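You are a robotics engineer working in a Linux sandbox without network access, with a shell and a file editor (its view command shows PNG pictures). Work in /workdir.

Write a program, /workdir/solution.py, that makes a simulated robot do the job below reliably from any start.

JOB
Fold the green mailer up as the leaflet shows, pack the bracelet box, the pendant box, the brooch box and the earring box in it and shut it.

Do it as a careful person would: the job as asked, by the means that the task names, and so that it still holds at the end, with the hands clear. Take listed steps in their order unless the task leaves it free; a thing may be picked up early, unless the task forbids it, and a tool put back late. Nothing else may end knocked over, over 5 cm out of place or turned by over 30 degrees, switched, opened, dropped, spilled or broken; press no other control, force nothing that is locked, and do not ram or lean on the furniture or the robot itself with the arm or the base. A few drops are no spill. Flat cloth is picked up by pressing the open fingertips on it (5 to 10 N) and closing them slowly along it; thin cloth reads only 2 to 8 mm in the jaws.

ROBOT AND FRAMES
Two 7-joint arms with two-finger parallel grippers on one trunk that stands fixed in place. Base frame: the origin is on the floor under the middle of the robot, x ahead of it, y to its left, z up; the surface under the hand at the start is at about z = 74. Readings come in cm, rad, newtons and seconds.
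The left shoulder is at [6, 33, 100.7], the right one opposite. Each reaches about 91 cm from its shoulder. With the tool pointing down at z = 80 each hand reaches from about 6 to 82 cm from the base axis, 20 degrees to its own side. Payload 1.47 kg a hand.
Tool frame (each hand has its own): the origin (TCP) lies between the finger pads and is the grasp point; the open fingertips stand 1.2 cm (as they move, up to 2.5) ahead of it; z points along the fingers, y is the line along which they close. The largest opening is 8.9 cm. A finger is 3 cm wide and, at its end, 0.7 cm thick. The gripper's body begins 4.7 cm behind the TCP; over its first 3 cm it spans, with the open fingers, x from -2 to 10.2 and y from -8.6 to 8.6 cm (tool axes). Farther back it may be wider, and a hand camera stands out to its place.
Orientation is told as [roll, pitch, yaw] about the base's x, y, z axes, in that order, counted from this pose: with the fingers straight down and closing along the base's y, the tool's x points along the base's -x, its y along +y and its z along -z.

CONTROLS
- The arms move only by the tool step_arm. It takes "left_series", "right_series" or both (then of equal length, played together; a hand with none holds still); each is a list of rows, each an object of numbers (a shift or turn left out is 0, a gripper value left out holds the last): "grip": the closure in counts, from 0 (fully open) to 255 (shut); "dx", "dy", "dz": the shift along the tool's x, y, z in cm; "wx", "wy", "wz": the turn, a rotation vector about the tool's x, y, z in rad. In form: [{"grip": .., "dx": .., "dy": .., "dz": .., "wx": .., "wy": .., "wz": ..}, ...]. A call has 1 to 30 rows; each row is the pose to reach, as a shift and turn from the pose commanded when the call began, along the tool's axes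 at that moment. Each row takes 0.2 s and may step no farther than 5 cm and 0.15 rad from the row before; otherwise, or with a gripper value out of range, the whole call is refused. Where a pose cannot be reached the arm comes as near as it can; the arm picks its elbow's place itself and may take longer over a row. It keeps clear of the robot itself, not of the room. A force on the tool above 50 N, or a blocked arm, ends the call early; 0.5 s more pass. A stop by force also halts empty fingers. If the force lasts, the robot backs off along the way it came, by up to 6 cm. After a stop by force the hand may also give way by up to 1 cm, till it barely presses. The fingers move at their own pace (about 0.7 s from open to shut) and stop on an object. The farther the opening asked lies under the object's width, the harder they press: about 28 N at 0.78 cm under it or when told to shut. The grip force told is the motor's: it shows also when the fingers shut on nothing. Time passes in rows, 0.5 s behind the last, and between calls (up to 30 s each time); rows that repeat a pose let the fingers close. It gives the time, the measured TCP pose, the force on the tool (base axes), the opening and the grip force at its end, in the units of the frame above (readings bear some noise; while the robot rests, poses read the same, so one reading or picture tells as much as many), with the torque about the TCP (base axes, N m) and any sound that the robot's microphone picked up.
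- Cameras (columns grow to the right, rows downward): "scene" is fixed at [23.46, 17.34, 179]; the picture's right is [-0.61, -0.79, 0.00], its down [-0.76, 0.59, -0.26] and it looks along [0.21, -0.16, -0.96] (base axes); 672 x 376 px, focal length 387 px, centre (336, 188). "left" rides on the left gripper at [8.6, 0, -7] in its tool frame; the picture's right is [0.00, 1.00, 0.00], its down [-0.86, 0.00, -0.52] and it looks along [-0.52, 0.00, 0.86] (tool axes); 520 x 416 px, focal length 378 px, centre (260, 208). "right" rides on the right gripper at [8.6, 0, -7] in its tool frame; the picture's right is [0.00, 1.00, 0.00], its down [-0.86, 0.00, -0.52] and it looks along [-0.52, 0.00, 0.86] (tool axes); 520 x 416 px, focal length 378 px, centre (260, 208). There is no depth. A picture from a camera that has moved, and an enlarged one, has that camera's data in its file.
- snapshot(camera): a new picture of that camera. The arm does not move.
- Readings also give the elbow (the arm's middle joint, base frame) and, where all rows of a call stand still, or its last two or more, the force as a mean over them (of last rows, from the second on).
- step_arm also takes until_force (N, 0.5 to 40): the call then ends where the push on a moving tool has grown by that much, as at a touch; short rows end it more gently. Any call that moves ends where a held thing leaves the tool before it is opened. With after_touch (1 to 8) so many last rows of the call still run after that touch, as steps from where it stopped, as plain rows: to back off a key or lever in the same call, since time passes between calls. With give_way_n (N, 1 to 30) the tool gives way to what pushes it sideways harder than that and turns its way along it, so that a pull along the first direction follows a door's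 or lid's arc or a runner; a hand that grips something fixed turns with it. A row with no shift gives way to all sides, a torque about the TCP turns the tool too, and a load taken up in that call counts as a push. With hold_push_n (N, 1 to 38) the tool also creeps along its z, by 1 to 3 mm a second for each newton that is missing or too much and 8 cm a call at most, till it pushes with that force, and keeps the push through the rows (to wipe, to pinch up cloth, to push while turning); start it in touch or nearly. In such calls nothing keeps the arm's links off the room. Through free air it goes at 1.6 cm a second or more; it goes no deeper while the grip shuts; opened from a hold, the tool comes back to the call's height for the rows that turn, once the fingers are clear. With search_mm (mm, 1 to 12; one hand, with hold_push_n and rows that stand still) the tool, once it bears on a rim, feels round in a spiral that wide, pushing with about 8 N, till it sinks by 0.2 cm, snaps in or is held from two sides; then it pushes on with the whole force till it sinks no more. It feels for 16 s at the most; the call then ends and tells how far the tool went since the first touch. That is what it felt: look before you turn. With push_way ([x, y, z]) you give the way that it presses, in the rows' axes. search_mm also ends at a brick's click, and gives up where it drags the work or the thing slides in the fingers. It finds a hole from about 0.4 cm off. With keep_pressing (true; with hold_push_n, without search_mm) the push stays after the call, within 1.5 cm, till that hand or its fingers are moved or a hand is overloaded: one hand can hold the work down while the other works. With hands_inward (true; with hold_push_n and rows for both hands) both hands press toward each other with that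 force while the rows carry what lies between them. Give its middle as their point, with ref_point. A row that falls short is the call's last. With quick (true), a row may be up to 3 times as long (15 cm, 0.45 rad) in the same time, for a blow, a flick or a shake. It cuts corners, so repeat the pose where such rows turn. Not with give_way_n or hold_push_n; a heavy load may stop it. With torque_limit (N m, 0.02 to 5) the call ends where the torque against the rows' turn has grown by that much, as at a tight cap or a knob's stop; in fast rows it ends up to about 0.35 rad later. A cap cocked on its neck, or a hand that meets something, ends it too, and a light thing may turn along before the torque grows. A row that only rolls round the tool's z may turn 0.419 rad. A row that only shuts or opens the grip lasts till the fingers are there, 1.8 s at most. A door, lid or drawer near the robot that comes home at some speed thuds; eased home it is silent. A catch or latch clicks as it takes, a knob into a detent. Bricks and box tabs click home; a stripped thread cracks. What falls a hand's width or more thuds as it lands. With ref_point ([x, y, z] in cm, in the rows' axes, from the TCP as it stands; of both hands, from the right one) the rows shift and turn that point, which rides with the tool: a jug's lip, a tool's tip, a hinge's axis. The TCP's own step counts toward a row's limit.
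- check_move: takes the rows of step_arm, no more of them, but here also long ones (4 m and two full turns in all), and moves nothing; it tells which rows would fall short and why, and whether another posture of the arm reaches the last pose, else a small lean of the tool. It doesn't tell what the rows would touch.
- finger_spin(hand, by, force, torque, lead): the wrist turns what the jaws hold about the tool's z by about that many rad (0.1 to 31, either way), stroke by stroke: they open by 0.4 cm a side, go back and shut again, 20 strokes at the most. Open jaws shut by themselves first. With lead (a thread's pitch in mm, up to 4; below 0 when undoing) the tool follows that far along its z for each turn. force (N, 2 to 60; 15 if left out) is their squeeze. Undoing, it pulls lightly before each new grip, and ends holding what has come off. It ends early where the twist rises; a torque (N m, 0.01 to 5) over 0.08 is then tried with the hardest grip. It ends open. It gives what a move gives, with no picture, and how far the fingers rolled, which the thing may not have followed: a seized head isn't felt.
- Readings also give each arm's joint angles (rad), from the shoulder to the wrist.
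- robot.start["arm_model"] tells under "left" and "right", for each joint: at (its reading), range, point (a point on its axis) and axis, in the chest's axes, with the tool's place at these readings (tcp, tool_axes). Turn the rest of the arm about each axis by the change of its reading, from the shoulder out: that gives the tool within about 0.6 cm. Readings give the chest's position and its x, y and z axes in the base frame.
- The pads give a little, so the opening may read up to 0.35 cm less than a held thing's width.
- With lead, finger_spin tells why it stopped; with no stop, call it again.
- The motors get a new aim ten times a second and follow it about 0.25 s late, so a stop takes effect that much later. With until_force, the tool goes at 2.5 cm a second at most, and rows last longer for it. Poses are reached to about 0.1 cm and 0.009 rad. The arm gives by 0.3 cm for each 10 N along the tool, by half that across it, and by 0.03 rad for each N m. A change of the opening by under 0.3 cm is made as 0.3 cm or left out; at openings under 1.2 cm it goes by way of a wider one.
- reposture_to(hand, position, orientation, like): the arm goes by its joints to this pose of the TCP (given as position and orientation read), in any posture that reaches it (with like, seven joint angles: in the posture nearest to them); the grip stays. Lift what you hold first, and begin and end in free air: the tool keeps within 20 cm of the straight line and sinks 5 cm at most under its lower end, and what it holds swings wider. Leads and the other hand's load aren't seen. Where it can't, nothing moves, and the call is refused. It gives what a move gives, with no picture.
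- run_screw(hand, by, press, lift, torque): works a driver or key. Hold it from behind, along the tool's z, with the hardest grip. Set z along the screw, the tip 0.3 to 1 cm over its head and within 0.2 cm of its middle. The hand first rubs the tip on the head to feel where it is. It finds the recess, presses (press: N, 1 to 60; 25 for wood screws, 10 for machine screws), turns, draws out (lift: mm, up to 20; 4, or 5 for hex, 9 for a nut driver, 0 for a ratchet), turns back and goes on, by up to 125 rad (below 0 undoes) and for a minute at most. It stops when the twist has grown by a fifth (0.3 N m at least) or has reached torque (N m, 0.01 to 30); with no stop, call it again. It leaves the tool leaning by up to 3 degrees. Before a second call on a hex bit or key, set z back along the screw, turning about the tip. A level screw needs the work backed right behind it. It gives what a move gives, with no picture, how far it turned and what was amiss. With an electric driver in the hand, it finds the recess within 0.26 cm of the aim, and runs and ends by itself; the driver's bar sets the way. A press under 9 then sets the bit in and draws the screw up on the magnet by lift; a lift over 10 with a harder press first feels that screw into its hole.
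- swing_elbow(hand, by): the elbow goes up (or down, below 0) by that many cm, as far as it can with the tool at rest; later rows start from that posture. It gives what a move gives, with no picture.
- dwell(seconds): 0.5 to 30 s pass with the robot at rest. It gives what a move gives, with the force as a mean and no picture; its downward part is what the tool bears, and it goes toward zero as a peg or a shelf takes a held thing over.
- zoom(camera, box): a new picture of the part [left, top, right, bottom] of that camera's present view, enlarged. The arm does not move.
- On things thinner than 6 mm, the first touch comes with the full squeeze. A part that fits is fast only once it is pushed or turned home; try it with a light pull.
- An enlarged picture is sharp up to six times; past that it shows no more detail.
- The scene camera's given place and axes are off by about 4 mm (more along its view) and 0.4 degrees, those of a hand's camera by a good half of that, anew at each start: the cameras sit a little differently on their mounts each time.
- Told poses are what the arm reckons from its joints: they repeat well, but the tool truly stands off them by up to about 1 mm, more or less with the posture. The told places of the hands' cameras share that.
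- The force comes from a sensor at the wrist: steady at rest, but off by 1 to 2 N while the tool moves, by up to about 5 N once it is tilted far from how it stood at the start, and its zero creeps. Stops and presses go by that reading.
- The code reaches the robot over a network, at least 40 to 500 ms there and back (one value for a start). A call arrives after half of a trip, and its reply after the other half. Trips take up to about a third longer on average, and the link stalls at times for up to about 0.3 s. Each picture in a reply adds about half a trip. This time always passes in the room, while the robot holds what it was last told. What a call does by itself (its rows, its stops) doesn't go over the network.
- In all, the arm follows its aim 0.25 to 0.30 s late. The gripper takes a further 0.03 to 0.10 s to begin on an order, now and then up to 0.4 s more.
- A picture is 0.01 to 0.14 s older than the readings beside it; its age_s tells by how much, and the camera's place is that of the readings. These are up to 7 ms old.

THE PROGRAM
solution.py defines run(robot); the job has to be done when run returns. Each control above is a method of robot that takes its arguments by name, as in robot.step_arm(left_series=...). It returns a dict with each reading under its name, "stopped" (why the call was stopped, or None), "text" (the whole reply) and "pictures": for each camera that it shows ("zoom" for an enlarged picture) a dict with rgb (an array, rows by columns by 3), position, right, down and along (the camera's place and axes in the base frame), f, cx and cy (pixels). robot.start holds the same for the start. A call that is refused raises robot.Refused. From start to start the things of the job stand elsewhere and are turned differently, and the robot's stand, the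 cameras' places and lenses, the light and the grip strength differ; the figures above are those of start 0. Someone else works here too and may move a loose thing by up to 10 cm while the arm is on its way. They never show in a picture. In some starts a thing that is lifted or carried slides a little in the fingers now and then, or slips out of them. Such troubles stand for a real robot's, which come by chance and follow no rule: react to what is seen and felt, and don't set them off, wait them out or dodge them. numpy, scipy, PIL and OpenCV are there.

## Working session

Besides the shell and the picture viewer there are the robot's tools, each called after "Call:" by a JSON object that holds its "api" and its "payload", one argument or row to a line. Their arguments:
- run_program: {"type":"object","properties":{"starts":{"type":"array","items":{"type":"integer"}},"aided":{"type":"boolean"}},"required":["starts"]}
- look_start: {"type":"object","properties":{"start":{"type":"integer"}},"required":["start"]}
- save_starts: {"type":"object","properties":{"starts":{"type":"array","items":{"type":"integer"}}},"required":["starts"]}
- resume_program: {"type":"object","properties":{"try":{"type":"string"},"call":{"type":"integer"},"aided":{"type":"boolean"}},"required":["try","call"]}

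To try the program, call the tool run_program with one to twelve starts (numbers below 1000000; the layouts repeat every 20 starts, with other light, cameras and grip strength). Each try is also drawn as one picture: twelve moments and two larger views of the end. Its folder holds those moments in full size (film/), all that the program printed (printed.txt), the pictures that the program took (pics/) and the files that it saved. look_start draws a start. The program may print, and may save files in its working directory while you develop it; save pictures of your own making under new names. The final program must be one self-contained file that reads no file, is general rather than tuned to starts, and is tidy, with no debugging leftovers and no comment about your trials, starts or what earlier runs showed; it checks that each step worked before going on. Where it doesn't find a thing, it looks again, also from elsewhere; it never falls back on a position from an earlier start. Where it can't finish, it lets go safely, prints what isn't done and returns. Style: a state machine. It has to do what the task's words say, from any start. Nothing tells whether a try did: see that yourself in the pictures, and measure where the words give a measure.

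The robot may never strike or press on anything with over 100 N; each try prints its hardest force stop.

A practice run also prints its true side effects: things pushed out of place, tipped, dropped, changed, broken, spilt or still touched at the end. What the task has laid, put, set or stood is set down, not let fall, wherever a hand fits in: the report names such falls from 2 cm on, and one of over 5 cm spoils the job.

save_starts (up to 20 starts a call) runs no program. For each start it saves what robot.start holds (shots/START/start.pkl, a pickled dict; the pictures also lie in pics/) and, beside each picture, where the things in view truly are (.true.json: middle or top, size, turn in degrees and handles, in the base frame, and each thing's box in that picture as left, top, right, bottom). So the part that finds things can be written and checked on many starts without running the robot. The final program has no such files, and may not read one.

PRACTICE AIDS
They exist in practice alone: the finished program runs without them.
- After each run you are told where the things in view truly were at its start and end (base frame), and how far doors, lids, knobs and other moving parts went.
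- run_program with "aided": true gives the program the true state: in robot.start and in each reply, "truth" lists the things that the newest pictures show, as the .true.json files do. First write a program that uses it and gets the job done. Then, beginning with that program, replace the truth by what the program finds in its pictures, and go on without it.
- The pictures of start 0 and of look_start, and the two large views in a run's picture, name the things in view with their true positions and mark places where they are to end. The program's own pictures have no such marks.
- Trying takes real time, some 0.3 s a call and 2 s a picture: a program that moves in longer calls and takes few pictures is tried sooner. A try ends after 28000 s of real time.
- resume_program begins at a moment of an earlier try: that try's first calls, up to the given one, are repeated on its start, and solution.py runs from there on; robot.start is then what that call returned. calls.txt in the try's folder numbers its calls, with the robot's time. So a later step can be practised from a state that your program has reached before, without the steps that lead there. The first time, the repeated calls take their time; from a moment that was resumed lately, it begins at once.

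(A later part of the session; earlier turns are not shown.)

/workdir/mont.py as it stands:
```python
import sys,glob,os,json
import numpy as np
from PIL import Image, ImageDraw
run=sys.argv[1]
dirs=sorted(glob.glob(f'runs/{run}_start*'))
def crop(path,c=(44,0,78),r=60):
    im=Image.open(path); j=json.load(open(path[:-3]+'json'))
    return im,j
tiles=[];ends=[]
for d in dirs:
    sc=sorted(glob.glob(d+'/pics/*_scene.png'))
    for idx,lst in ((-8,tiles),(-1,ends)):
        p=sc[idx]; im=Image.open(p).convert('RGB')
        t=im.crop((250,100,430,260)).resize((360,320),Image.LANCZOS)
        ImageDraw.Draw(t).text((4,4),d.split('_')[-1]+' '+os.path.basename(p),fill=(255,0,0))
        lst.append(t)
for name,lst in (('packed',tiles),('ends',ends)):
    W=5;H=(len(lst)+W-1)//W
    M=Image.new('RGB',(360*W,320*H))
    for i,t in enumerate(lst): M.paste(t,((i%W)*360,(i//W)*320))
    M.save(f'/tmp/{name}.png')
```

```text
truly, parts that move: green mailer left inner wall turns from 90 (shut) to 0 (open) degrees: 0 at the start, 0 to 107.6 on the way, 92.4 at the end; green mailer left wall top turns from 90 (shut) to 0 (open) degrees: 0 at the start, 0 to 98.1 on the way, 86.9 at the end; green mailer left front ear turns from 90 (shut) to 0 (open) degrees: -0 at the start, -29.4 to 151.5 on the way, 89.5 at the end; green mailer left outer wall turns from 90 (shut) to 0 (open) degrees: -0 at the start, -0 to 90.5 on the way, 89.5 at the end; green mailer right back ear turns from 90 (shut) to 0 (open) degrees: 0 at the start, -32.8 to 144 on the way, 89.5 at the end; green mailer right lid wing turns from 90 (shut) to 0 (open) degrees: 0 at the start, 0 to 169.9 on the way, 89 at the end; green mailer left back ear turns from 90 (shut) to 0 (open) degrees: 0 at the start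, -32.8 to 142 on the way, 89.5 at the end; green mailer right outer wall turns from 90 (shut) to 0 (open) degrees: -0 at the start, -0 to 90.5 on the way, 89.5 at the end

start 142: the program ran to its end; ended at 1061 s after 472 calls; force stops 0; side effects: none; picture: runs/098_start142/film.png
truly, at the start (base frame, cm): green mailer middle [34.1, -12.5, 74.1], turned -68.0 degrees; bracelet box middle [67.2, 14.8, 74.8], turned 159.0 degrees; green mailer inside top [34.5, -12.3, 74.3], turned -68.0 degrees; pendant box middle [45.2, -45.1, 74.8], turned 163.0 degrees; brooch box middle [65.0, -22.7, 74.8], turned -111.0 degrees; earring box middle [56.4, 17.7, 74.8], turned -19.0 degrees; green mailer right inner wall middle [41.2, -30.4, 74.1], turned to 0.0 degrees (shut 90.0, open 0.0); green mailer right wall top middle [40.0, -27.4, 74.1], turned to 0.0 degrees (shut 90.0, open 0.0); green mailer right outer wall middle [38.8, -24.4, 74.1], turned to -0.0 degrees (shut 90.0, open 0.0); green mailer right back ear middle [46.4, -20.5, 74.1], turned to 0.0 degrees (shut 90.0, open 0.0); green mailer right front ear middle [30.6, -26.7, 74.1], turned to -0.0 degrees (shut 90.0, open 0.0); green mailer left back ear middle [37.6, 1.8, 74.1], turned to 0.0 degrees (shut 90.0, open 0.0); green mailer left lid wing middle [46.0, 3.9, 74.1], turned to 0.0 degrees (shut 90.0, open 0.0); green mailer right lid wing middle [54.0, -16.3, 74.1], turned to 0.0 degrees (shut 90.0, open 0.0); green mailer left wall top middle [28.2, 2.5, 74.1], turned to 0.0 degrees (shut 90.0, open 0.0); green mailer left outer wall middle [29.4, -0.6, 74.1], turned to -0.0 degrees (shut 90.0, open 0.0)
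truly, at the end (base frame, cm): green mailer right wall top middle [44.3, -12.6, 80.0], turned to 90.7 degrees (shut 90.0, open 0.0); green mailer right outer wall middle [44.3, -12.9, 77.1], turned to 89.5 degrees (shut 90.0, open 0.0); green mailer right lid wing middle [44.3, -11.8, 77.6], turned to 89.0 degrees (shut 90.0, open 0.0); green mailer right inner wall middle [44.3, -12.2, 77.1], turned to 88.6 degrees (shut 90.0, open 0.0); green mailer left wall top middle [44.3, 6.4, 80.1], turned to 86.6 degrees (shut 90.0, open 0.0); green mailer left outer wall middle [44.3, 6.8, 77.1], turned to 89.5 degrees (shut 90.0, open 0.0); green mailer left lid wing middle [44.4, 5.7, 77.7], turned to 89.0 degrees (shut 90.0, open 0.0); green mailer left inner wall middle [44.3, 6.1, 77.2], turned to 92.7 degrees (shut 90.0, open 0.0); green mailer lid middle [44.3, -3.1, 79.8], turned to 91.2 degrees (shut 90.0, open 0.0); green mailer front wall middle [38.6, -3.1, 77.1], turned to 89.2 degrees (shut 90.0, open 0.0); green mailer tuck flap middle [38.9, -3.1, 77.0], turned to 88.4 degrees (shut 90.0, open 0.0); green mailer back wall middle [49.9, -3.1, 77.1], turned to 91.2 degrees (shut 90.0, open 0.0); ring box lid middle [36.5, -59.5, 74.8], turned -97.0 degrees; gold box neck middle [53.0, -60.0, 75.7], turned -84.0 degrees
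truly, parts that move: green mailer right inner wall turns from 90 (shut) to 0 (open) degrees: 0 at the start, -0.2 to 109.4 on the way, 88.6 at the end; green mailer right wall top turns from 90 (shut) to 0 (open) degrees: 0 at the start, -0.4 to 99 on the way, 90.7 at the end; green mailer right outer wall turns from 90 (shut) to 0 (open) degrees: -0 at the start, -0 to 90.5 on the way, 89.5 at the end; green mailer right back ear turns from 90 (shut) to 0 (open) degrees: 0 at the start, -31.3 to 147.9 on the way, 89.5 at the end; green mailer right front ear turns from 90 (shut) to 0 (open) degrees: -0 at the start, -35.3 to 149.7 on the way, 89.5 at the end; green mailer left back ear turns from 90 (shut) to 0 (open) degrees: 0 at the start, -31.3 to 145.9 on the way, 89.5 at the end; green mailer left lid wing turns from 90 (shut) to 0 (open) degrees: 0 at the start, 0 to 170.1 on the way, 89 at the end; green mailer right lid wing turns from 90 (shut) to 0 (open) degrees: 0 at the start, 0 to 170.4 on the way, 89 at the end

start 143: the program ran to its end; ended at 1046 s after 508 calls; force stops 0; side effects: none; picture: runs/098_start143/film.png
truly, at the start (base frame, cm): green mailer middle [35.1, -8.5, 74.1], turned -88.0 degrees; bracelet box middle [56.9, 22.6, 74.8], turned 169.0 degrees; green mailer inside top [35.5, -8.5, 74.3], turned -88.0 degrees; pendant box middle [26.7, -38.7, 74.8], turned 5.0 degrees; brooch box middle [45.8, -32.0, 74.8], turned 108.0 degrees; earring box middle [29.1, 17.2, 74.8], turned -61.0 degrees; green mailer left inner wall middle [34.5, 10.8, 74.1], turned to 0.0 degrees (shut 90.0, open 0.0); green mailer left wall top middle [34.6, 7.6, 74.1], turned to 0.0 degrees (shut 90.0, open 0.0); green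 mailer left outer wall middle [34.7, 4.3, 74.1], turned to -0.0 degrees (shut 90.0, open 0.0); green mailer right inner wall middle [35.6, -27.8, 74.1], turned to 0.0 degrees (shut 90.0, open 0.0); green mailer left back ear middle [43.2, 3.7, 74.1], turned to 0.0 degrees (shut 90.0, open 0.0); green mailer right back ear middle [43.9, -20.3, 74.1], turned to 0.0 degrees (shut 90.0, open 0.0); green mailer right wall top middle [35.5, -24.6, 74.1], turned to 0.0 degrees (shut 90.0, open 0.0); green mailer right lid wing middle [52.5, -18.9, 74.1], turned to 0.0 degrees (shut 90.0, open 0.0); green mailer left front ear middle [26.3, 3.2, 74.1], turned to -0.0 degrees (shut 90.0, open 0.0); green mailer right outer wall middle [35.4, -21.3, 74.1], turned to -0.0 degrees (shut 90.0, open 0.0)
truly, at the end (base frame, cm): green mailer right wall top middle [45.0, -13.4, 80.0], turned to 90.7 degrees (shut 90.0, open 0.0); green mailer right outer wall middle [45.0, -13.7, 77.1], turned to 89.5 degrees (shut 90.0, open 0.0); green mailer right lid wing middle [45.0, -12.6, 77.6], turned to 89.0 degrees (shut 90.0, open 0.0); green mailer right inner wall middle [44.9, -13.0, 77.1], turned to 88.7 degrees (shut 90.0, open 0.0); green mailer left wall top middle [44.5, 5.7, 80.1], turned to 87.2 degrees (shut 90.0, open 0.0); green mailer lid middle [44.8, -3.8, 79.8], turned to 91.1 degrees (shut 90.0, open 0.0); green mailer left outer wall middle [44.5, 6.0, 77.1], turned to 89.5 degrees (shut 90.0, open 0.0); green mailer left lid wing middle [44.6, 4.9, 77.7], turned to 89.0 degrees (shut 90.0, open 0.0); green mailer left inner wall middle [44.5, 5.3, 77.2], turned to 92.1 degrees (shut 90.0, open 0.0); green mailer front wall middle [39.0, -4.0, 77.1], turned to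 89.2 degrees (shut 90.0, open 0.0); green mailer tuck flap middle [39.3, -4.0, 77.0], turned to 88.4 degrees (shut 90.0, open 0.0); green mailer back wall middle [50.3, -3.7, 77.1], turned to 91.3 degrees (shut 90.0, open 0.0); mailer leaflet middle [74.1, -14.1, 87.3], turned -99.0 degrees; gold box neck middle [48.0, -60.0, 75.7], turned -84.0 degrees; ring box lid middle [31.5, -59.5, 74.8], turned -97.0 degrees
truly, parts that move: green mailer left inner wall turns from 90 (shut) to 0 (open) degrees: 0 at the start, 0 to 109.2 on the way, 92.1 at the end; green mailer left wall top turns from 90 (shut) to 0 (open) degrees: 0 at the start, 0 to 98.6 on the way, 87.2 at the end; green mailer left outer wall turns from 90 (shut) to 0 (open) degrees: -0 at the start, -0 to 90.5 on the way, 89.5 at the end; green mailer right inner wall turns from 90 (shut) to 0 (open) degrees: 0 at the start, 0 to 108.9 on the way, 88.7 at the end; green mailer left back ear turns from 90 (shut) to 0 (open) degrees: 0 at the start, -32 to 148 on the way, 89.5 at the end; green mailer right back ear turns from 90 (shut) to 0 (open) degrees: 0 at the start, -32 to 144.9 on the way, 89.5 at the end; green mailer right wall top turns from 90 (shut) to 0 (open) degrees: 0 at the start, -0.5 to 98.5 on the way, 90.7 at the end; green mailer right lid wing turns from 90 (shut) to 0 (open) degrees: 0 at the start, 0 to 169.6 on the way, 89 at the end

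start 144: the program ran to its end; ended at 1157 s after 534 calls; force stops 0; side effects: none; picture: runs/098_start144/film.png
truly, at the start (base frame, cm): green mailer middle [31.3, -7.6, 74.1], turned -98.0 degrees; bracelet box middle [55.4, 17.9, 74.8], turned -92.0 degrees; green mailer inside top [31.7, -7.6, 74.3], turned -98.0 degrees; pendant box middle [39.9, -31.6, 74.8], turned -60.0 degrees; brooch box middle [49.7, -42.8, 74.8], turned -119.0 degrees; earring box middle [41.6, 22.4, 74.8], turned 85.0 degrees; green mailer left back ear middle [41.3, 3.1, 74.1], turned to 0.0 degrees (shut 90.0, open 0.0); green mailer left lid wing middle [49.8, 0.8, 74.1], turned to 0.0 degrees (shut 90.0, open 0.0); green mailer left inner wall middle [34.0, 11.6, 74.1], turned to 0.0 degrees (shut 90.0, open 0.0); green mailer left wall top middle [33.5, 8.4, 74.1], turned to 0.0 degrees (shut 90.0, open 0.0); green mailer left outer wall middle [33.1, 5.1, 74.1], turned to -0.0 degrees (shut 90.0, open 0.0); green mailer right lid wing middle [46.7, -20.7, 74.1], turned to 0.0 degrees (shut 90.0, open 0.0); green mailer right back ear middle [38.0, -20.6, 74.1], turned to 0.0 degrees (shut 90.0, open 0.0); green mailer back wall middle [39.8, -8.8, 74.1], turned to -0.0 degrees (shut 90.0, open 0.0); green mailer right inner wall middle [28.6, -26.7, 74.1], turned to 0.0 degrees (shut 90.0, open 0.0); green mailer lid middle [48.2, -9.9, 74.1], turned to -0.0 degrees (shut 90.0, open 0.0)
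truly, at the end (base frame, cm): green mailer right wall top middle [44.4, -9.6, 80.1], turned to 88.8 degrees (shut 90.0, open 0.0); green mailer left wall top middle [43.9, 9.5, 80.1], turned to 88.4 degrees (shut 90.0, open 0.0); green mailer right outer wall middle [44.4, -9.9, 77.1], turned to 89.5 degrees (shut 90.0, open 0.0); green mailer left outer wall middle [43.9, 9.8, 77.1], turned to 89.5 degrees (shut 90.0, open 0.0); green mailer right lid wing middle [44.4, -8.8, 77.6], turned to 89.0 degrees (shut 90.0, open 0.0); green mailer left lid wing middle [44.0, 8.7, 77.7], turned to 89.0 degrees (shut 90.0, open 0.0); green mailer right inner wall middle [44.4, -9.2, 77.2], turned to 90.5 degrees (shut 90.0, open 0.0); green mailer left inner wall middle [43.9, 9.1, 77.2], turned to 90.9 degrees (shut 90.0, open 0.0); green mailer lid middle [44.2, -0.1, 79.8], turned to 91.1 degrees (shut 90.0, open 0.0); gold box neck middle [48.0, -55.0, 75.7], turned -84.0 degrees; green mailer front wall middle [38.5, -0.2, 77.1], turned to 89.1 degrees (shut 90.0, open 0.0); green mailer tuck flap middle [38.8, -0.2, 77.0], turned to 88.5 degrees (shut 90.0, open 0.0); ring box lid middle [31.5, -54.5, 74.8], turned -97.0 degrees; green mailer back wall middle [49.7, 0.1, 77.1], turned to 91.3 degrees (shut 90.0, open 0.0); mailer leaflet middle [76.0, -10.5, 87.3], turned -85.0 degrees
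truly, parts that move: green mailer left back ear turns from 90 (shut) to 0 (open) degrees: 0 at the start, -29.2 to 142.9 on the way, 89.5 at the end; green mailer left lid wing turns from 90 (shut) to 0 (open) degrees: 0 at the start, 0 to 171.2 on the way, 89 at the end; green mailer left inner wall turns from 90 (shut) to 0 (open) degrees: 0 at the start, 0 to 108.9 on the way, 90.9 at the end; green mailer left wall top turns from 90 (shut) to 0 (open) degrees: 0 at the start, 0 to 99.1 on the way, 88.4 at the end; green mailer left outer wall turns from 90 (shut) to 0 (open) degrees: -0 at the start, -0 to 90.5 on the way, 89.5 at the end; green mailer right lid wing turns from 90 (shut) to 0 (open) degrees: 0 at the start, 0 to 170.4 on the way, 89 at the end; green mailer right back ear turns from 90 (shut) to 0 (open) degrees: 0 at the start, -29.2 to 145.6 on the way, 89.5 at the end; green mailer back wall turns from 90 (shut) to 0 (open) degrees: -0 at the start, -0 to 149.6 on the way, 91.3 at the end

start 145: the program ran to its end; ended at 1044 s after 502 calls; force stops 0; side effects: none; picture: runs/098_start145/film.png
truly, at the start (base frame, cm): green mailer middle [42.2, -2.5, 74.1], turned -78.0 degrees; bracelet box middle [49.5, 31.2, 74.8], turned -60.0 degrees; green mailer inside top [42.6, -2.5, 74.3], turned -78.0 degrees; pendant box middle [56.6, -24.4, 74.8], turned 57.0 degrees; brooch box middle [47.0, -36.0, 74.8], turned 129.0 degrees; earring box middle [62.6, 21.2, 74.8], turned -123.0 degrees; green mailer left back ear middle [48.0, 11.0, 74.1], turned to 0.0 degrees (shut 90.0, open 0.0); green mailer left wall top middle [38.8, 13.2, 74.1], turned to 0.0 degrees (shut 90.0, open 0.0); green mailer left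 outer wall middle [39.5, 10.0, 74.1], turned to -0.0 degrees (shut 90.0, open 0.0); green mailer left inner wall middle [38.2, 16.4, 74.1], turned to 0.0 degrees (shut 90.0, open 0.0); green mailer left lid wing middle [56.7, 11.7, 74.1], turned to 0.0 degrees (shut 90.0, open 0.0); green mailer left front ear middle [31.4, 7.4, 74.1], turned to -0.0 degrees (shut 90.0, open 0.0); green mailer back wall middle [50.6, -0.7, 74.1], turned to -0.0 degrees (shut 90.0, open 0.0); green mailer right wall top middle [45.5, -18.3, 74.1], turned to 0.0 degrees (shut 90.0, open 0.0); green mailer right inner wall middle [46.2, -21.4, 74.1], turned to 0.0 degrees (shut 90.0, open 0.0); green mailer right outer wall middle [44.8, -15.1, 74.1], turned to -0.0 degrees (shut 90.0, open 0.0)
truly, at the end (base frame, cm): green mailer left wall top middle [44.0, 9.6, 80.1], turned to 88.3 degrees (shut 90.0, open 0.0); green mailer right wall top middle [43.7, -9.5, 80.1], turned to 89.0 degrees (shut 90.0, open 0.0); green mailer left outer wall middle [44.0, 9.9, 77.1], turned to 89.5 degrees (shut 90.0, open 0.0); green mailer right outer wall middle [43.7, -9.8, 77.1], turned to 89.5 degrees (shut 90.0, open 0.0); green mailer left lid wing middle [44.0, 8.8, 77.7], turned to 89.0 degrees (shut 90.0, open 0.0); green mailer right lid wing middle [43.8, -8.7, 77.6], turned to 89.0 degrees (shut 90.0, open 0.0); green mailer left inner wall middle [44.0, 9.2, 77.2], turned to 91.0 degrees (shut 90.0, open 0.0); green mailer right inner wall middle [43.7, -9.1, 77.2], turned to 90.3 degrees (shut 90.0, open 0.0); green mailer lid middle [43.9, 0.1, 79.8], turned to 91.1 degrees (shut 90.0, open 0.0); ring box lid middle [41.5, -54.5, 74.8], turned -97.0 degrees; green mailer front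 wall middle [38.2, 0.1, 77.1], turned to 89.2 degrees (shut 90.0, open 0.0); green mailer tuck flap middle [38.5, 0.1, 77.0], turned to 88.4 degrees (shut 90.0, open 0.0); green mailer back wall middle [49.4, 0.0, 77.1], turned to 91.3 degrees (shut 90.0, open 0.0); gold box neck middle [58.0, -55.0, 75.7], turned -84.0 degrees
truly, parts that move: green mailer left back ear turns from 90 (shut) to 0 (open) degrees: 0 at the start, -34.9 to 144.6 on the way, 89.5 at the end; green mailer left wall top turns from 90 (shut) to 0 (open) degrees: 0 at the start, 0 to 98.6 on the way, 88.3 at the end; green mailer left outer wall turns from 90 (shut) to 0 (open) degrees: -0 at the start, -0 to 90.5 on the way, 89.5 at the end; green mailer left inner wall turns from 90 (shut) to 0 (open) degrees: 0 at the start, 0 to 109.1 on the way, 91 at the end; green mailer left lid wing turns from 90 (shut) to 0 (open) degrees: 0 at the start, 0 to 168.6 on the way, 89 at the end; green mailer left front ear turns from 90 (shut) to 0 (open) degrees: -0 at the start, -24.2 to 150 on the way, 89.5 at the end; green mailer back wall turns from 90 (shut) to 0 (open) degrees: -0 at the start, -0 to 151.1 on the way, 91.3 at the end; green mailer right wall top turns from 90 (shut) to 0 (open) degrees: 0 at the start, -0.4 to 97.9 on the way, 89 at the end

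start 146: the program ran to its end; ended at 1107 s after 547 calls; force stops 0; side effects: none; picture: runs/098_start146/film.png
truly, at the start (base frame, cm): green mailer middle [39.0, 2.3, 74.1], turned -92.0 degrees; bracelet box middle [52.2, 25.2, 74.8], turned -113.0 degrees; green mailer inside top [39.4, 2.3, 74.3], turned -92.0 degrees; pendant box middle [38.7, -37.1, 74.8], turned 85.0 degrees; brooch box middle [57.8, -30.3, 74.8], turned -21.0 degrees; earring box middle [28.7, 32.6, 74.8], turned 171.0 degrees; green mailer right inner wall middle [38.4, -17.0, 74.1], turned to 0.0 degrees (shut 90.0, open 0.0); green mailer right back ear middle [47.1, -9.9, 74.1], turned to 0.0 degrees (shut 90.0, open 0.0); green mailer right wall top middle [38.5, -13.8, 74.1], turned to 0.0 degrees (shut 90.0, open 0.0); green mailer right lid wing middle [55.8, -9.1, 74.1], turned to 0.0 degrees (shut 90.0, open 0.0); green mailer right outer wall middle [38.6, -10.5, 74.1], turned to -0.0 degrees (shut 90.0, open 0.0); green mailer left wall top middle [39.5, 18.4, 74.1], turned to 0.0 degrees (shut 90.0, open 0.0); green mailer left outer wall middle [39.4, 15.1, 74.1], turned to -0.0 degrees (shut 90.0, open 0.0); green mailer left inner wall middle [39.6, 21.6, 74.1], turned to 0.0 degrees (shut 90.0, open 0.0); green mailer left back ear middle [47.9, 14.0, 74.1], turned to 0.0 degrees (shut 90.0, open 0.0); green mailer left front ear middle [30.9, 14.6, 74.1], turned to -0.0 degrees (shut 90.0, open 0.0)
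truly, at the end (base frame, cm): green mailer right wall top middle [44.2, -9.7, 80.1], turned to 88.8 degrees (shut 90.0, open 0.0); green mailer left wall top middle [44.0, 9.4, 80.1], turned to 87.3 degrees (shut 90.0, open 0.0); green mailer right outer wall middle [44.2, -10.0, 77.1], turned to 89.5 degrees (shut 90.0, open 0.0); green mailer left outer wall middle [44.0, 9.7, 77.1], turned to 89.5 degrees (shut 90.0, open 0.0); green mailer right lid wing middle [44.2, -8.9, 77.6], turned to 89.0 degrees (shut 90.0, open 0.0); green mailer right inner wall middle [44.2, -9.3, 77.2], turned to 90.5 degrees (shut 90.0, open 0.0); green mailer left lid wing middle [44.1, 8.6, 77.7], turned to 89.0 degrees (shut 90.0, open 0.0); green mailer left inner wall middle [44.0, 9.0, 77.2], turned to 92.0 degrees (shut 90.0, open 0.0); ring box lid middle [36.5, -49.5, 74.8], turned -97.0 degrees; green mailer lid middle [44.1, -0.2, 79.8], turned to 91.1 degrees (shut 90.0, open 0.0); green mailer front wall middle [38.4, -0.2, 77.1], turned to 89.1 degrees (shut 90.0, open 0.0); green mailer tuck flap middle [38.7, -0.2, 77.0], turned to 88.5 degrees (shut 90.0, open 0.0); green mailer back wall middle [49.7, -0.1, 77.1], turned to 91.3 degrees (shut 90.0, open 0.0)
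truly, parts that move: green mailer right inner wall turns from 90 (shut) to 0 (open) degrees: 0 at the start, 0 to 108.1 on the way, 90.5 at the end; green mailer right back ear turns from 90 (shut) to 0 (open) degrees: 0 at the start, -34.2 to 144.5 on the way, 89.5 at the end; green mailer right wall top turns from 90 (shut) to 0 (open) degrees: 0 at the start, -0.4 to 99.1 on the way, 88.8 at the end; green mailer right lid wing turns from 90 (shut) to 0 (open) degrees: 0 at the start, 0 to 171.6 on the way, 89 at the end; green mailer right outer wall turns from 90 (shut) to 0 (open) degrees: -0 at the start, -0 to 90.4 on the way, 89.5 at the end; green mailer left wall top turns from 90 (shut) to 0 (open) degrees: 0 at the start, 0 to 98.1 on the way, 87.3 at the end; green mailer left outer wall turns from 90 (shut) to 0 (open) degrees: -0 at the start, -1.1 to 90.5 on the way, 89.5 at the end; green mailer left inner wall turns from 90 (shut) to 0 (open) degrees: 0 at the start, 0 to 109.2 on the way, 92 at the end
Trying to pack the boxes: the pendant box is not properly in the fingers.

start 147: the program ran to its end; ended at 1195 s after 522 calls; force stops 0; side effects: none; picture: runs/098_start147/film.png
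truly, at the start (base frame, cm): green mailer middle [37.6, -14.8, 74.1], turned -77.0 degrees; bracelet box middle [50.0, 9.9, 74.8], turned 168.0 degrees; green mailer inside top [38.0, -14.7, 74.3], turned -77.0 degrees; pendant box middle [60.6, -28.2, 74.8], turned -170.0 degrees; brooch box middle [54.7, -43.4, 74.8], turned 172.0 degrees; earring box middle [55.5, 22.5, 74.8], turned -45.0 degrees; green mailer right inner wall middle [42.1, -33.6, 74.1], turned to 0.0 degrees (shut 90.0, open 0.0); green mailer right wall top middle [41.3, -30.5, 74.1], turned to 0.0 degrees (shut 90.0, open 0.0); green mailer left back ear middle [43.1, -1.2, 74.1], turned to 0.0 degrees (shut 90.0, open 0.0); green mailer right outer wall middle [40.6, -27.3, 74.1], turned to -0.0 degrees (shut 90.0, open 0.0); green mailer left lid wing middle [51.8, -0.3, 74.1], turned to 0.0 degrees (shut 90.0, open 0.0); green mailer left inner wall middle [33.1, 4.0, 74.1], turned to 0.0 degrees (shut 90.0, open 0.0); green mailer left wall top middle [33.9, 0.8, 74.1], turned to 0.0 degrees (shut 90.0, open 0.0); green mailer right front ear middle [32.1, -28.4, 74.1], turned to -0.0 degrees (shut 90.0, open 0.0); green mailer right back ear middle [48.6, -24.5, 74.1], turned to 0.0 degrees (shut 90.0, open 0.0); green mailer left outer wall middle [34.6, -2.4, 74.1], turned to -0.0 degrees (shut 90.0, open 0.0)
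truly, at the end (base frame, cm): green mailer left wall top middle [44.0, 9.8, 80.1], turned to 85.9 degrees (shut 90.0, open 0.0); green mailer right wall top middle [44.3, -9.2, 80.1], turned to 87.4 degrees (shut 90.0, open 0.0); green mailer left outer wall middle [43.9, 10.1, 77.1], turned to 89.5 degrees (shut 90.0, open 0.0); green mailer left lid wing middle [44.0, 9.0, 77.7], turned to 89.0 degrees (shut 90.0, open 0.0); green mailer right outer wall middle [44.3, -9.6, 77.1], turned to 89.5 degrees (shut 90.0, open 0.0); green mailer left inner wall middle [44.0, 9.4, 77.2], turned to 93.4 degrees (shut 90.0, open 0.0); green mailer right lid wing middle [44.3, -8.5, 77.6], turned to 89.0 degrees (shut 90.0, open 0.0); green mailer right inner wall middle [44.3, -8.9, 77.2], turned to 91.9 degrees (shut 90.0, open 0.0); green mailer lid middle [44.2, 0.3, 79.8], turned to 91.1 degrees (shut 90.0, open 0.0); ring box lid middle [36.5, -54.5, 74.8], turned -97.0 degrees; green mailer front wall middle [38.4, 0.2, 77.1], turned to 89.1 degrees (shut 90.0, open 0.0); green mailer tuck flap middle [38.7, 0.2, 77.0], turned to 88.5 degrees (shut 90.0, open 0.0); green mailer back wall middle [49.7, 0.4, 77.1], turned to 91.3 degrees (shut 90.0, open 0.0)
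truly, parts that move: green mailer right inner wall turns from 90 (shut) to 0 (open) degrees: 0 at the start, 0 to 109.6 on the way, 91.9 at the end; green mailer right wall top turns from 90 (shut) to 0 (open) degrees: 0 at the start, -0.5 to 98 on the way, 87.4 at the end; green mailer left back ear turns from 90 (shut) to 0 (open) degrees: 0 at the start, -31.7 to 145.5 on the way, 89.5 at the end; green mailer right outer wall turns from 90 (shut) to 0 (open) degrees: -0 at the start, -0 to 90.5 on the way, 89.5 at the end; green mailer left lid wing turns from 90 (shut) to 0 (open) degrees: 0 at the start, 0 to 169.1 on the way, 89 at the end; green mailer left inner wall turns from 90 (shut) to 0 (open) degrees: 0 at the start, 0 to 108.8 on the way, 93.4 at the end; green mailer left wall top turns from 90 (shut) to 0 (open) degrees: 0 at the start, 0 to 98.7 on the way, 85.9 at the end; green mailer right front ear turns from 90 (shut) to 0 (open) degrees: -0 at the start, -30.5 to 147.7 on the way, 89.5 at the end
Trying to clear the room for folding: the bracelet box is no longer under the hand.

start 148: the program ran to its end; ended at 1118 s after 519 calls; force stops 0; side effects: none; picture: runs/098_start148/film.png
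truly, at the start (base frame, cm): green mailer middle [44.8, 7.7, 74.1], turned -101.0 degrees; bracelet box middle [62.1, 28.2, 74.8], turned -75.0 degrees; green mailer inside top [45.2, 7.6, 74.3], turned -101.0 degrees; pendant box middle [67.9, -14.1, 74.8], turned -26.0 degrees; brooch box middle [48.3, -23.1, 74.8], turned 135.0 degrees; earring box middle [70.6, 30.5, 74.8], turned -90.0 degrees; green mailer left outer wall middle [47.3, 20.2, 74.1], turned to -0.0 degrees (shut 90.0, open 0.0); green mailer left wall top middle [48.0, 23.5, 74.1], turned to 0.0 degrees (shut 90.0, open 0.0); green mailer left front ear middle [38.9, 21.1, 74.1], turned to -0.0 degrees (shut 90.0, open 0.0); green mailer left inner wall middle [48.6, 26.6, 74.1], turned to 0.0 degrees (shut 90.0, open 0.0); green mailer left back ear middle [55.5, 17.8, 74.1], turned to 0.0 degrees (shut 90.0, open 0.0); green mailer front wall middle [36.4, 9.4, 74.1], turned to 0.0 degrees (shut 90.0, open 0.0); green mailer back wall middle [53.3, 6.0, 74.1], turned to -0.0 degrees (shut 90.0, open 0.0); green mailer right inner wall middle [41.0, -11.3, 74.1], turned to 0.0 degrees (shut 90.0, open 0.0); green mailer right wall top middle [41.6, -8.1, 74.1], turned to 0.0 degrees (shut 90.0, open 0.0); green mailer left lid wing middle [63.7, 15.0, 74.1], turned to 0.0 degrees (shut 90.0, open 0.0)
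truly, at the end (base frame, cm): ring box lid middle [46.5, -34.5, 74.8], turned -97.0 degrees; green mailer left wall top middle [44.1, 9.6, 80.1], turned to 86.2 degrees (shut 90.0, open 0.0); green mailer right wall top middle [44.1, -9.4, 80.1], turned to 87.0 degrees (shut 90.0, open 0.0); green mailer left outer wall middle [44.1, 10.0, 77.1], turned to 89.5 degrees (shut 90.0, open 0.0); green mailer right outer wall middle [44.1, -9.7, 77.1], turned to 89.5 degrees (shut 90.0, open 0.0); green mailer left lid wing middle [44.1, 8.8, 77.7], turned to 89.0 degrees (shut 90.0, open 0.0); green mailer left inner wall middle [44.1, 9.2, 77.2], turned to 93.1 degrees (shut 90.0, open 0.0); green mailer right lid wing middle [44.1, -8.6, 77.6], turned to 89.0 degrees (shut 90.0, open 0.0); green mailer right inner wall middle [44.1, -9.0, 77.2], turned to 92.3 degrees (shut 90.0, open 0.0); gold box neck middle [63.0, -35.0, 75.7], turned -84.0 degrees; green mailer lid middle [44.1, 0.1, 79.8], turned to 91.2 degrees (shut 90.0, open 0.0); green mailer front wall middle [38.4, 0.1, 77.1], turned to 89.2 degrees (shut 90.0, open 0.0); green mailer tuck flap middle [38.7, 0.1, 77.0], turned to 88.4 degrees (shut 90.0, open 0.0); green mailer back wall middle [49.7, 0.1, 77.1], turned to 91.2 degrees (shut 90.0, open 0.0); red velvet ring pad middle [45.0, -62.5, 74.9], turned -82.0 degrees
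truly, parts that move: green mailer left outer wall turns from 90 (shut) to 0 (open) degrees: -0 at the start, -0 to 90.5 on the way, 89.5 at the end; green mailer left wall top turns from 90 (shut) to 0 (open) degrees: 0 at the start, 0 to 98 on the way, 86.2 at the end; green mailer left front ear turns from 90 (shut) to 0 (open) degrees: -0 at the start, -27.6 to 152.6 on the way, 89.5 at the end; green mailer left inner wall turns from 90 (shut) to 0 (open) degrees: 0 at the start, 0 to 108.5 on the way, 93.1 at the end; green mailer left back ear turns from 90 (shut) to 0 (open) degrees: 0 at the start, -36.9 to 144.2 on the way, 89.5 at the end; green mailer front wall turns from 90 (shut) to 0 (open) degrees: 0 at the start, -0.3 to 149.3 on the way, 89.2 at the end; green mailer back wall turns from 90 (shut) to 0 (open) degrees: -0 at the start, -0 to 151.6 on the way, 91.2 at the end; green mailer right inner wall turns from 90 (shut) to 0 (open) degrees: 0 at the start, 0 to 109.2 on the way, 92.3 at the end

start 149: the program ran to its end; ended at 1041 s after 486 calls; force stops 0; side effects: none; picture: runs/098_start149/film.png
truly, at the start (base frame, cm): green mailer middle [39.4, -6.5, 74.1], turned -56.0 degrees; bracelet box middle [59.6, 30.4, 74.8], turned -131.0 degrees; green mailer inside top [39.8, -6.2, 74.3], turned -56.0 degrees; pendant box middle [55.5, -34.0, 74.8], turned -71.0 degrees; brooch box middle [66.3, -17.6, 74.8], turned 83.0 degrees; earring box middle [37.7, 36.2, 74.8], turned -93.0 degrees; green mailer left lid wing middle [47.6, 12.1, 74.1], turned to 0.0 degrees (shut 90.0, open 0.0); green mailer left back ear middle [39.8, 8.2, 74.1], turned to 0.0 degrees (shut 90.0, open 0.0); green mailer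 lid middle [53.6, 3.0, 74.1], turned to -0.0 degrees (shut 90.0, open 0.0); green mailer left wall top middle [30.5, 6.9, 74.1], turned to 0.0 degrees (shut 90.0, open 0.0); green mailer left outer wall middle [32.3, 4.2, 74.1], turned to -0.0 degrees (shut 90.0, open 0.0); green mailer left inner wall middle [28.7, 9.6, 74.1], turned to 0.0 degrees (shut 90.0, open 0.0); green mailer back wall middle [46.6, -1.7, 74.1], turned to -0.0 degrees (shut 90.0, open 0.0); green mailer tuck flap middle [60.3, 7.5, 74.1], turned to -0.0 degrees (shut 90.0, open 0.0); green mailer right outer wall middle [46.5, -17.1, 74.1], turned to -0.0 degrees (shut 90.0, open 0.0); green mailer right wall top middle [48.4, -19.8, 74.1], turned to 0.0 degrees (shut 90.0, open 0.0)
truly, at the end (base frame, cm): green mailer left wall top middle [44.0, 9.7, 80.1], turned to 86.3 degrees (shut 90.0, open 0.0); green mailer right wall top middle [44.3, -9.3, 80.1], turned to 87.6 degrees (shut 90.0, open 0.0); green mailer left outer wall middle [44.0, 10.1, 77.1], turned to 89.5 degrees (shut 90.0, open 0.0); ring box lid middle [36.5, -44.5, 74.8], turned -97.0 degrees; green mailer right outer wall middle [44.3, -9.6, 77.1], turned to 89.5 degrees (shut 90.0, open 0.0); green mailer left lid wing middle [44.0, 8.9, 77.7], turned to 89.0 degrees (shut 90.0, open 0.0); green mailer left inner wall middle [44.0, 9.3, 77.2], turned to 93.0 degrees (shut 90.0, open 0.0); green mailer right lid wing middle [44.4, -8.5, 77.6], turned to 89.0 degrees (shut 90.0, open 0.0); green mailer right inner wall middle [44.3, -8.9, 77.2], turned to 91.7 degrees (shut 90.0, open 0.0); green mailer lid middle [44.2, 0.2, 79.8], turned to 91.2 degrees (shut 90.0, open 0.0); green mailer front wall middle [38.5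, 0.1, 77.1], turned to 89.2 degrees (shut 90.0, open 0.0); green mailer tuck flap middle [38.8, 0.1, 77.0], turned to 88.4 degrees (shut 90.0, open 0.0); green mailer back wall middle [49.7, 0.3, 77.1], turned to 91.2 degrees (shut 90.0, open 0.0); ring box base middle [43.0, -60.0, 75.0], turned -90.0 degrees
truly, parts that move: green mailer left lid wing turns from 90 (shut) to 0 (open) degrees: 0 at the start, 0 to 170 on the way, 89 at the end; green mailer left back ear turns from 90 (shut) to 0 (open) degrees: 0 at the start, -32 to 144.9 on the way, 89.5 at the end; green mailer lid turns from 90 (shut) to 0 (open) degrees: -0 at the start, -9 to 91.2 on the way, 91.2 at the end; green mailer left wall top turns from 90 (shut) to 0 (open) degrees: 0 at the start, 0 to 98 on the way, 86.3 at the end; green mailer left outer wall turns from 90 (shut) to 0 (open) degrees: -0 at the start, -0 to 90.5 on the way, 89.5 at the end; green mailer left inner wall turns from 90 (shut) to 0 (open) degrees: 0 at the start, 0 to 108.6 on the way, 93 at the end; green mailer back wall turns from 90 (shut) to 0 (open) degrees: -0 at the start, -0 to 150.2 on the way, 91.2 at the end; green mailer tuck flap turns from 90 (shut) to 0 (open) degrees: -0 at the start, -0 to 138 on the way, 88.4 at the end
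Trying to pack the boxes: the pendant box is no longer under the hand.

start 150: the program ran to its end; ended at 1184 s after 488 calls; force stops 0; side effects: none; picture: runs/098_start150/film.png
truly, at the start (base frame, cm): green mailer middle [36.4, 3.4, 74.1], turned -126.0 degrees; bracelet box middle [25.5, 22.7, 74.8], turned 114.0 degrees; green mailer inside top [36.7, 3.2, 74.3], turned -126.0 degrees; pendant box middle [59.0, -33.5, 74.8], turned -117.0 degrees; brooch box middle [35.9, -29.6, 74.8], turned -42.0 degrees; earring box middle [45.6, 31.2, 74.8], turned 71.0 degrees; green mailer left wall top middle [45.9, 16.4, 74.1], turned to 0.0 degrees (shut 90.0, open 0.0); green mailer left outer wall middle [44.0, 13.7, 74.1], turned to -0.0 degrees (shut 90.0, open 0.0); green mailer left inner wall middle [47.8, 19.0, 74.1], turned to 0.0 degrees (shut 90.0, open 0.0); green mailer left front ear middle [36.7, 18.1, 74.1], turned to -0.0 degrees (shut 90.0, open 0.0); green mailer right back ear middle [36.1, -11.3, 74.1], turned to 0.0 degrees (shut 90.0, open 0.0); green mailer left back ear middle [50.3, 8.0, 74.1], turned to 0.0 degrees (shut 90.0, open 0.0); green mailer right lid wing middle [43.8, -15.5, 74.1], turned to 0.0 degrees (shut 90.0, open 0.0); green mailer right outer wall middle [28.8, -6.9, 74.1], turned to -0.0 degrees (shut 90.0, open 0.0); green mailer right wall top middle [26.9, -9.6, 74.1], turned to 0.0 degrees (shut 90.0, open 0.0); green mailer front wall middle [29.5, 8.5, 74.1], turned to 0.0 degrees (shut 90.0, open 0.0)
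truly, at the end (base frame, cm): green mailer right wall top middle [44.4, -9.6, 80.1], turned to 87.9 degrees (shut 90.0, open 0.0); green mailer left wall top middle [44.3, 9.5, 80.1], turned to 86.7 degrees (shut 90.0, open 0.0); green mailer right outer wall middle [44.4, -9.9, 77.1], turned to 89.5 degrees (shut 90.0, open 0.0); green mailer left outer wall middle [44.3, 9.8, 77.1], turned to 89.5 degrees (shut 90.0, open 0.0); green mailer right lid wing middle [44.4, -8.8, 77.6], turned to 89.1 degrees (shut 90.0, open 0.0); green mailer left lid wing middle [44.3, 8.7, 77.7], turned to 89.0 degrees (shut 90.0, open 0.0); green mailer left inner wall middle [44.3, 9.1, 77.2], turned to 92.6 degrees (shut 90.0, open 0.0); green mailer right inner wall middle [44.4, -9.2, 77.2], turned to 91.4 degrees (shut 90.0, open 0.0); ring box lid middle [31.5, -49.5, 74.8], turned -97.0 degrees; green mailer lid middle [44.3, 0.0, 79.8], turned to 91.1 degrees (shut 90.0, open 0.0); green mailer front wall middle [38.6, -0.1, 77.1], turned to 89.2 degrees (shut 90.0, open 0.0); green mailer tuck flap middle [38.9, -0.1, 77.0], turned to 88.4 degrees (shut 90.0, open 0.0); green mailer back wall middle [49.9, 0.0, 77.1], turned to 91.3 degrees (shut 90.0, open 0.0)
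truly, parts that move: green mailer left wall top turns from 90 (shut) to 0 (open) degrees: 0 at the start, 0 to 98.9 on the way, 86.7 at the end; green mailer left outer wall turns from 90 (shut) to 0 (open) degrees: -0 at the start, -0 to 90.5 on the way, 89.5 at the end; green mailer left inner wall turns from 90 (shut) to 0 (open) degrees: 0 at the start, 0 to 109.5 on the way, 92.6 at the end; green mailer left front ear turns from 90 (shut) to 0 (open) degrees: -0 at the start, -29.9 to 151 on the way, 89.5 at the end; green mailer right back ear turns from 90 (shut) to 0 (open) degrees: 0 at the start, -32.2 to 145 on the way, 89.5 at the end; green mailer left back ear turns from 90 (shut) to 0 (open) degrees: 0 at the start, -32.2 to 143.6 on the way, 89.5 at the end; green mailer right lid wing turns from 90 (shut) to 0 (open) degrees: 0 at the start, 0 to 172 on the way, 89.1 at the end; green mailer right outer wall turns from 90 (shut) to 0 (open) degrees: -0 at the start, -0 to 90.5 on the way, 89.5 at the end
```

```bash
cd /workdir; python3 mont.py 098; ls runs/098_start140/pics | grep png | tr '\n' ' '; awk '{printf "%s:%s:%s ", $1,$2,substr($4,1,4)}' runs/098_start140/calls.txt | cut -c2400-7000
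```

```text
000_left.png 000_right.png 000_scene.png 008_left.png 012_right.png 017_left.png 022_right.png 025_left.png 026_right.png 027_scene.png 032_right.png 035_right.png 046_left.png 047_right.png 048_scene.png 053_left.png 056_left.png 068_left.png 069_right.png 070_scene.png 074_right.png 075_scene.png 110_left.png 111_right.png 112_scene.png 115_left.png 116_scene.png 140_left.png 141_right.png 142_scene.png 145_left.png 146_scene.png 166_left.png 167_right.png 168_scene.png 171_right.png 172_scene.png 180_left.png 181_right.png 182_scene.png 185_left.png 186_scene.png 205_left.png 206_right.png 207_scene.png 210_right.png 211_scene.png 229_left.png 231_right.png 232_scene.png 235_right.png 236_scene.png 254_left.png 255_right.png 256_scene.png 259_left.png 260_scene.png 283_left.png 284_right.png 285_scene.png 288_left.png 289_scene.png 311_left.png 312_right.png 313_scene.png 316_left.png 317_scene.png 343_left.png 344_right.png 345_scene.png 348_left.png 349_scene.png 375_left.png 376_right.png 377_scene.png 380_left.png 381_scene.png 407_left.png 408_right.png 409_scene.png 412_left.png 413_scene.png 439_left.png 440_right.png 441_scene.png 444_left.png 445_scene.png 471_left.png 472_right.png 473_scene.png 476_left.png 477_scene.png .9:step 172:357.6:repo 173:357.8:snap 174:358.0:snap 175:358.3:snap 176:368.8:repo 177:371.6:step 178:371.8:snap 179:372.1:snap 180:374.0:step 181:376.3:step 182:378.4:repo 183:380.9:step 184:385.1:step 185:387.0:step 186:389.1:step 187:393.9:step 188:395.7:step 189:397.6:step 190:399.8:step 191:402.6:step 192:404.6:repo 193:406.0:step 194:408.9:step 195:414.6:repo 196:414.7:snap 197:415.0:snap 198:415.3:snap 199:428.8:repo 200:430.9:step 201:431.1:snap 202:431.4:snap 203:434.6:step 204:435.6:step 205:441.1:repo 206:443.6:step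 207:445.1:step 208:446.4:step 209:447.8:step 210:452.5:step 211:454.6:step 212:456.3:step 213:457.8:step 214:463.3:repo 215:464.4:step 216:465.9:step 217:468.0:step 218:473.6:repo 219:473.7:snap 220:474.0:snap 221:474.3:snap 222:486.8:repo 223:488.9:step 224:489.1:snap 225:489.3:snap 226:492.7:step 227:493.5:step 228:496.2:step 229:502.6:repo 230:505.1:step 231:506.6:step 232:507.9:step 233:509.4:step 234:514.0:step 235:518.8:step 236:523.7:step 237:525.3:step 238:527.1:step 239:528.5:step 240:530.5:step 241:535.7:repo 242:536.8:step 243:538.5:step 244:540.7:step 245:546.7:repo 246:546.9:snap 247:547.1:snap 248:547.4:snap 249:556.9:repo 250:558.9:step 251:559.1:snap 252:559.3:snap 253:562.7:step 254:563.6:step 255:564.4:step 256:570.5:repo 257:572.8:step 258:573.9:step 259:576.4:step 260:581.0:step 261:583.7:step 262:584.6:step 263:586.1:step 264:586.9:step 265:590.8:step 266:592.6:step 267:594.7:step 268:600.0:repo 269:601.5:step 270:603.2:step 271:605.7:step 272:611.2:repo 273:611.3:snap 274:611.6:snap 275:611.9:snap 276:621.9:repo 277:623.9:step 278:624.1:snap 279:624.3:snap 280:627.9:step 281:628.8:step 282:629.6:step 283:635.8:repo 284:638.1:step 285:640.0:step 286:643.4:step 287:648.1:step 288:650.8:step 289:651.7:step 290:653.2:step 291:654.1:step 292:656.5:step 293:657.6:step 294:660.4:step 295:661.9:step 296:664.2:step 297:665.5:step 298:668.0:step 299:673.3:repo 300:674.6:step 301:676.0:step 302:678.6:step 303:684.1:repo 304:684.2:snap 305:684.5:snap 306:684.8:snap 307:694.7:repo 308:696.8:step 309:696.9:snap 310:697.2:snap 311:700.5:step 312:701.4:step 313:702.5:step 314:708.6:repo 315:710.9:step 316:712.0:step 317:714.5:step 318:719.1:step 319:722.8:step 320:723.6:step 321:725.1:step 322:726.0:step 323:728.2:step 324:730.6:step 325:732.5:step 326:733.8:step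 327:736.0:step 328:737.3:step 329:739.8:step 330:745.2:repo 331:746.5:step 332:748.0:step 333:750.3:step 334:755.8:repo 335:756.0:snap 336:756.2:snap 337:756.5:snap 338:766.3:repo 339:768.4:step 340:768.5:snap 341:768.8:snap 342:772.4:step 343:773.2:step 344:774.1:step 345:780.2:repo 346:782.7:step 347:783.8:step 348:786.3:step 349:791.0:step 350:793.6:step 351:794.5:step 352:796.8:step 353:797.8:step 354:800.0:step 355:802.8:step 356:804.8:step 357:806.2:step 358:808.5:step 359:809.8:step 360:812.5:step 361:817.7:repo 362:819.4:step 363:820.9:step 364:823.2:step 365:828.7:repo 366:828.9:snap 367:829.2:snap 368:829.5:snap 369:839.2:repo 370:841.2:step 371:841.4:snap 372:841.7:snap 373:845.4:step 374:846.3:step 375:847.2:step 376:853.3:repo 377:856.4:step 378:857.4:step 379:859.9:step 380:864.6:step 381:867.3:step 382:868.2:step 383:869.6:step 384:870.5:step 385:872.8:step 386:875.6:step 387:877.5:step 388:878.8:step 389:881.0:step 390:882.3:step 391:884.8:step 392:890.2:repo 393:892.0:step 394:893.5:step 395:896.0:step 396:901.5:repo 397:901.6:snap 398:901.9:snap 399:902.2:snap 400:911.8:repo 401:913.9:step 402:914.0:snap 403:914.3:snap 404:917.9:step 405:918.8:step 406:919.7:step 407:925.8:repo 408:928.9:step 409:930.0:step 410:932.4:step 411:937.1:step 412:939.8:step 413:940.8:step 414:942.3:step 415:943.2:step 416:945.5:step 417:947.8:step 418:949.7:step 419:951.0:step 420:953.3:step 421:954.7:step 422:957.2:step 423:962.5:repo 424:963.8:step 425:965.2:step 426:967.3:step 427:972.9:repo 428:973.0:snap 429:973.2:snap 430:973.5:snap 431:982.8:repo 432:984.9:step 433:985.0:snap 434:985.3:snap 435:988.9:step 436:989.7:step 437:990.6:step 438:996.7:repo 439:999.1:step 440:1000.1:step 441:1002.7:step 442:1007.4:step 443:1010.8:step 444:1011.7:step 445:1013.9:step 446:1014.8:step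 447:1017.1:step 448:1019.2:step 449:1021.2:step 450:1022.5:step 451:1024.8:step 452:1026.2:step 453:1028.8:step 454:1034.2:repo 455:1035.6:step 456:1037.1:step 457:1039.4:step 458:1045.0:repo 
```

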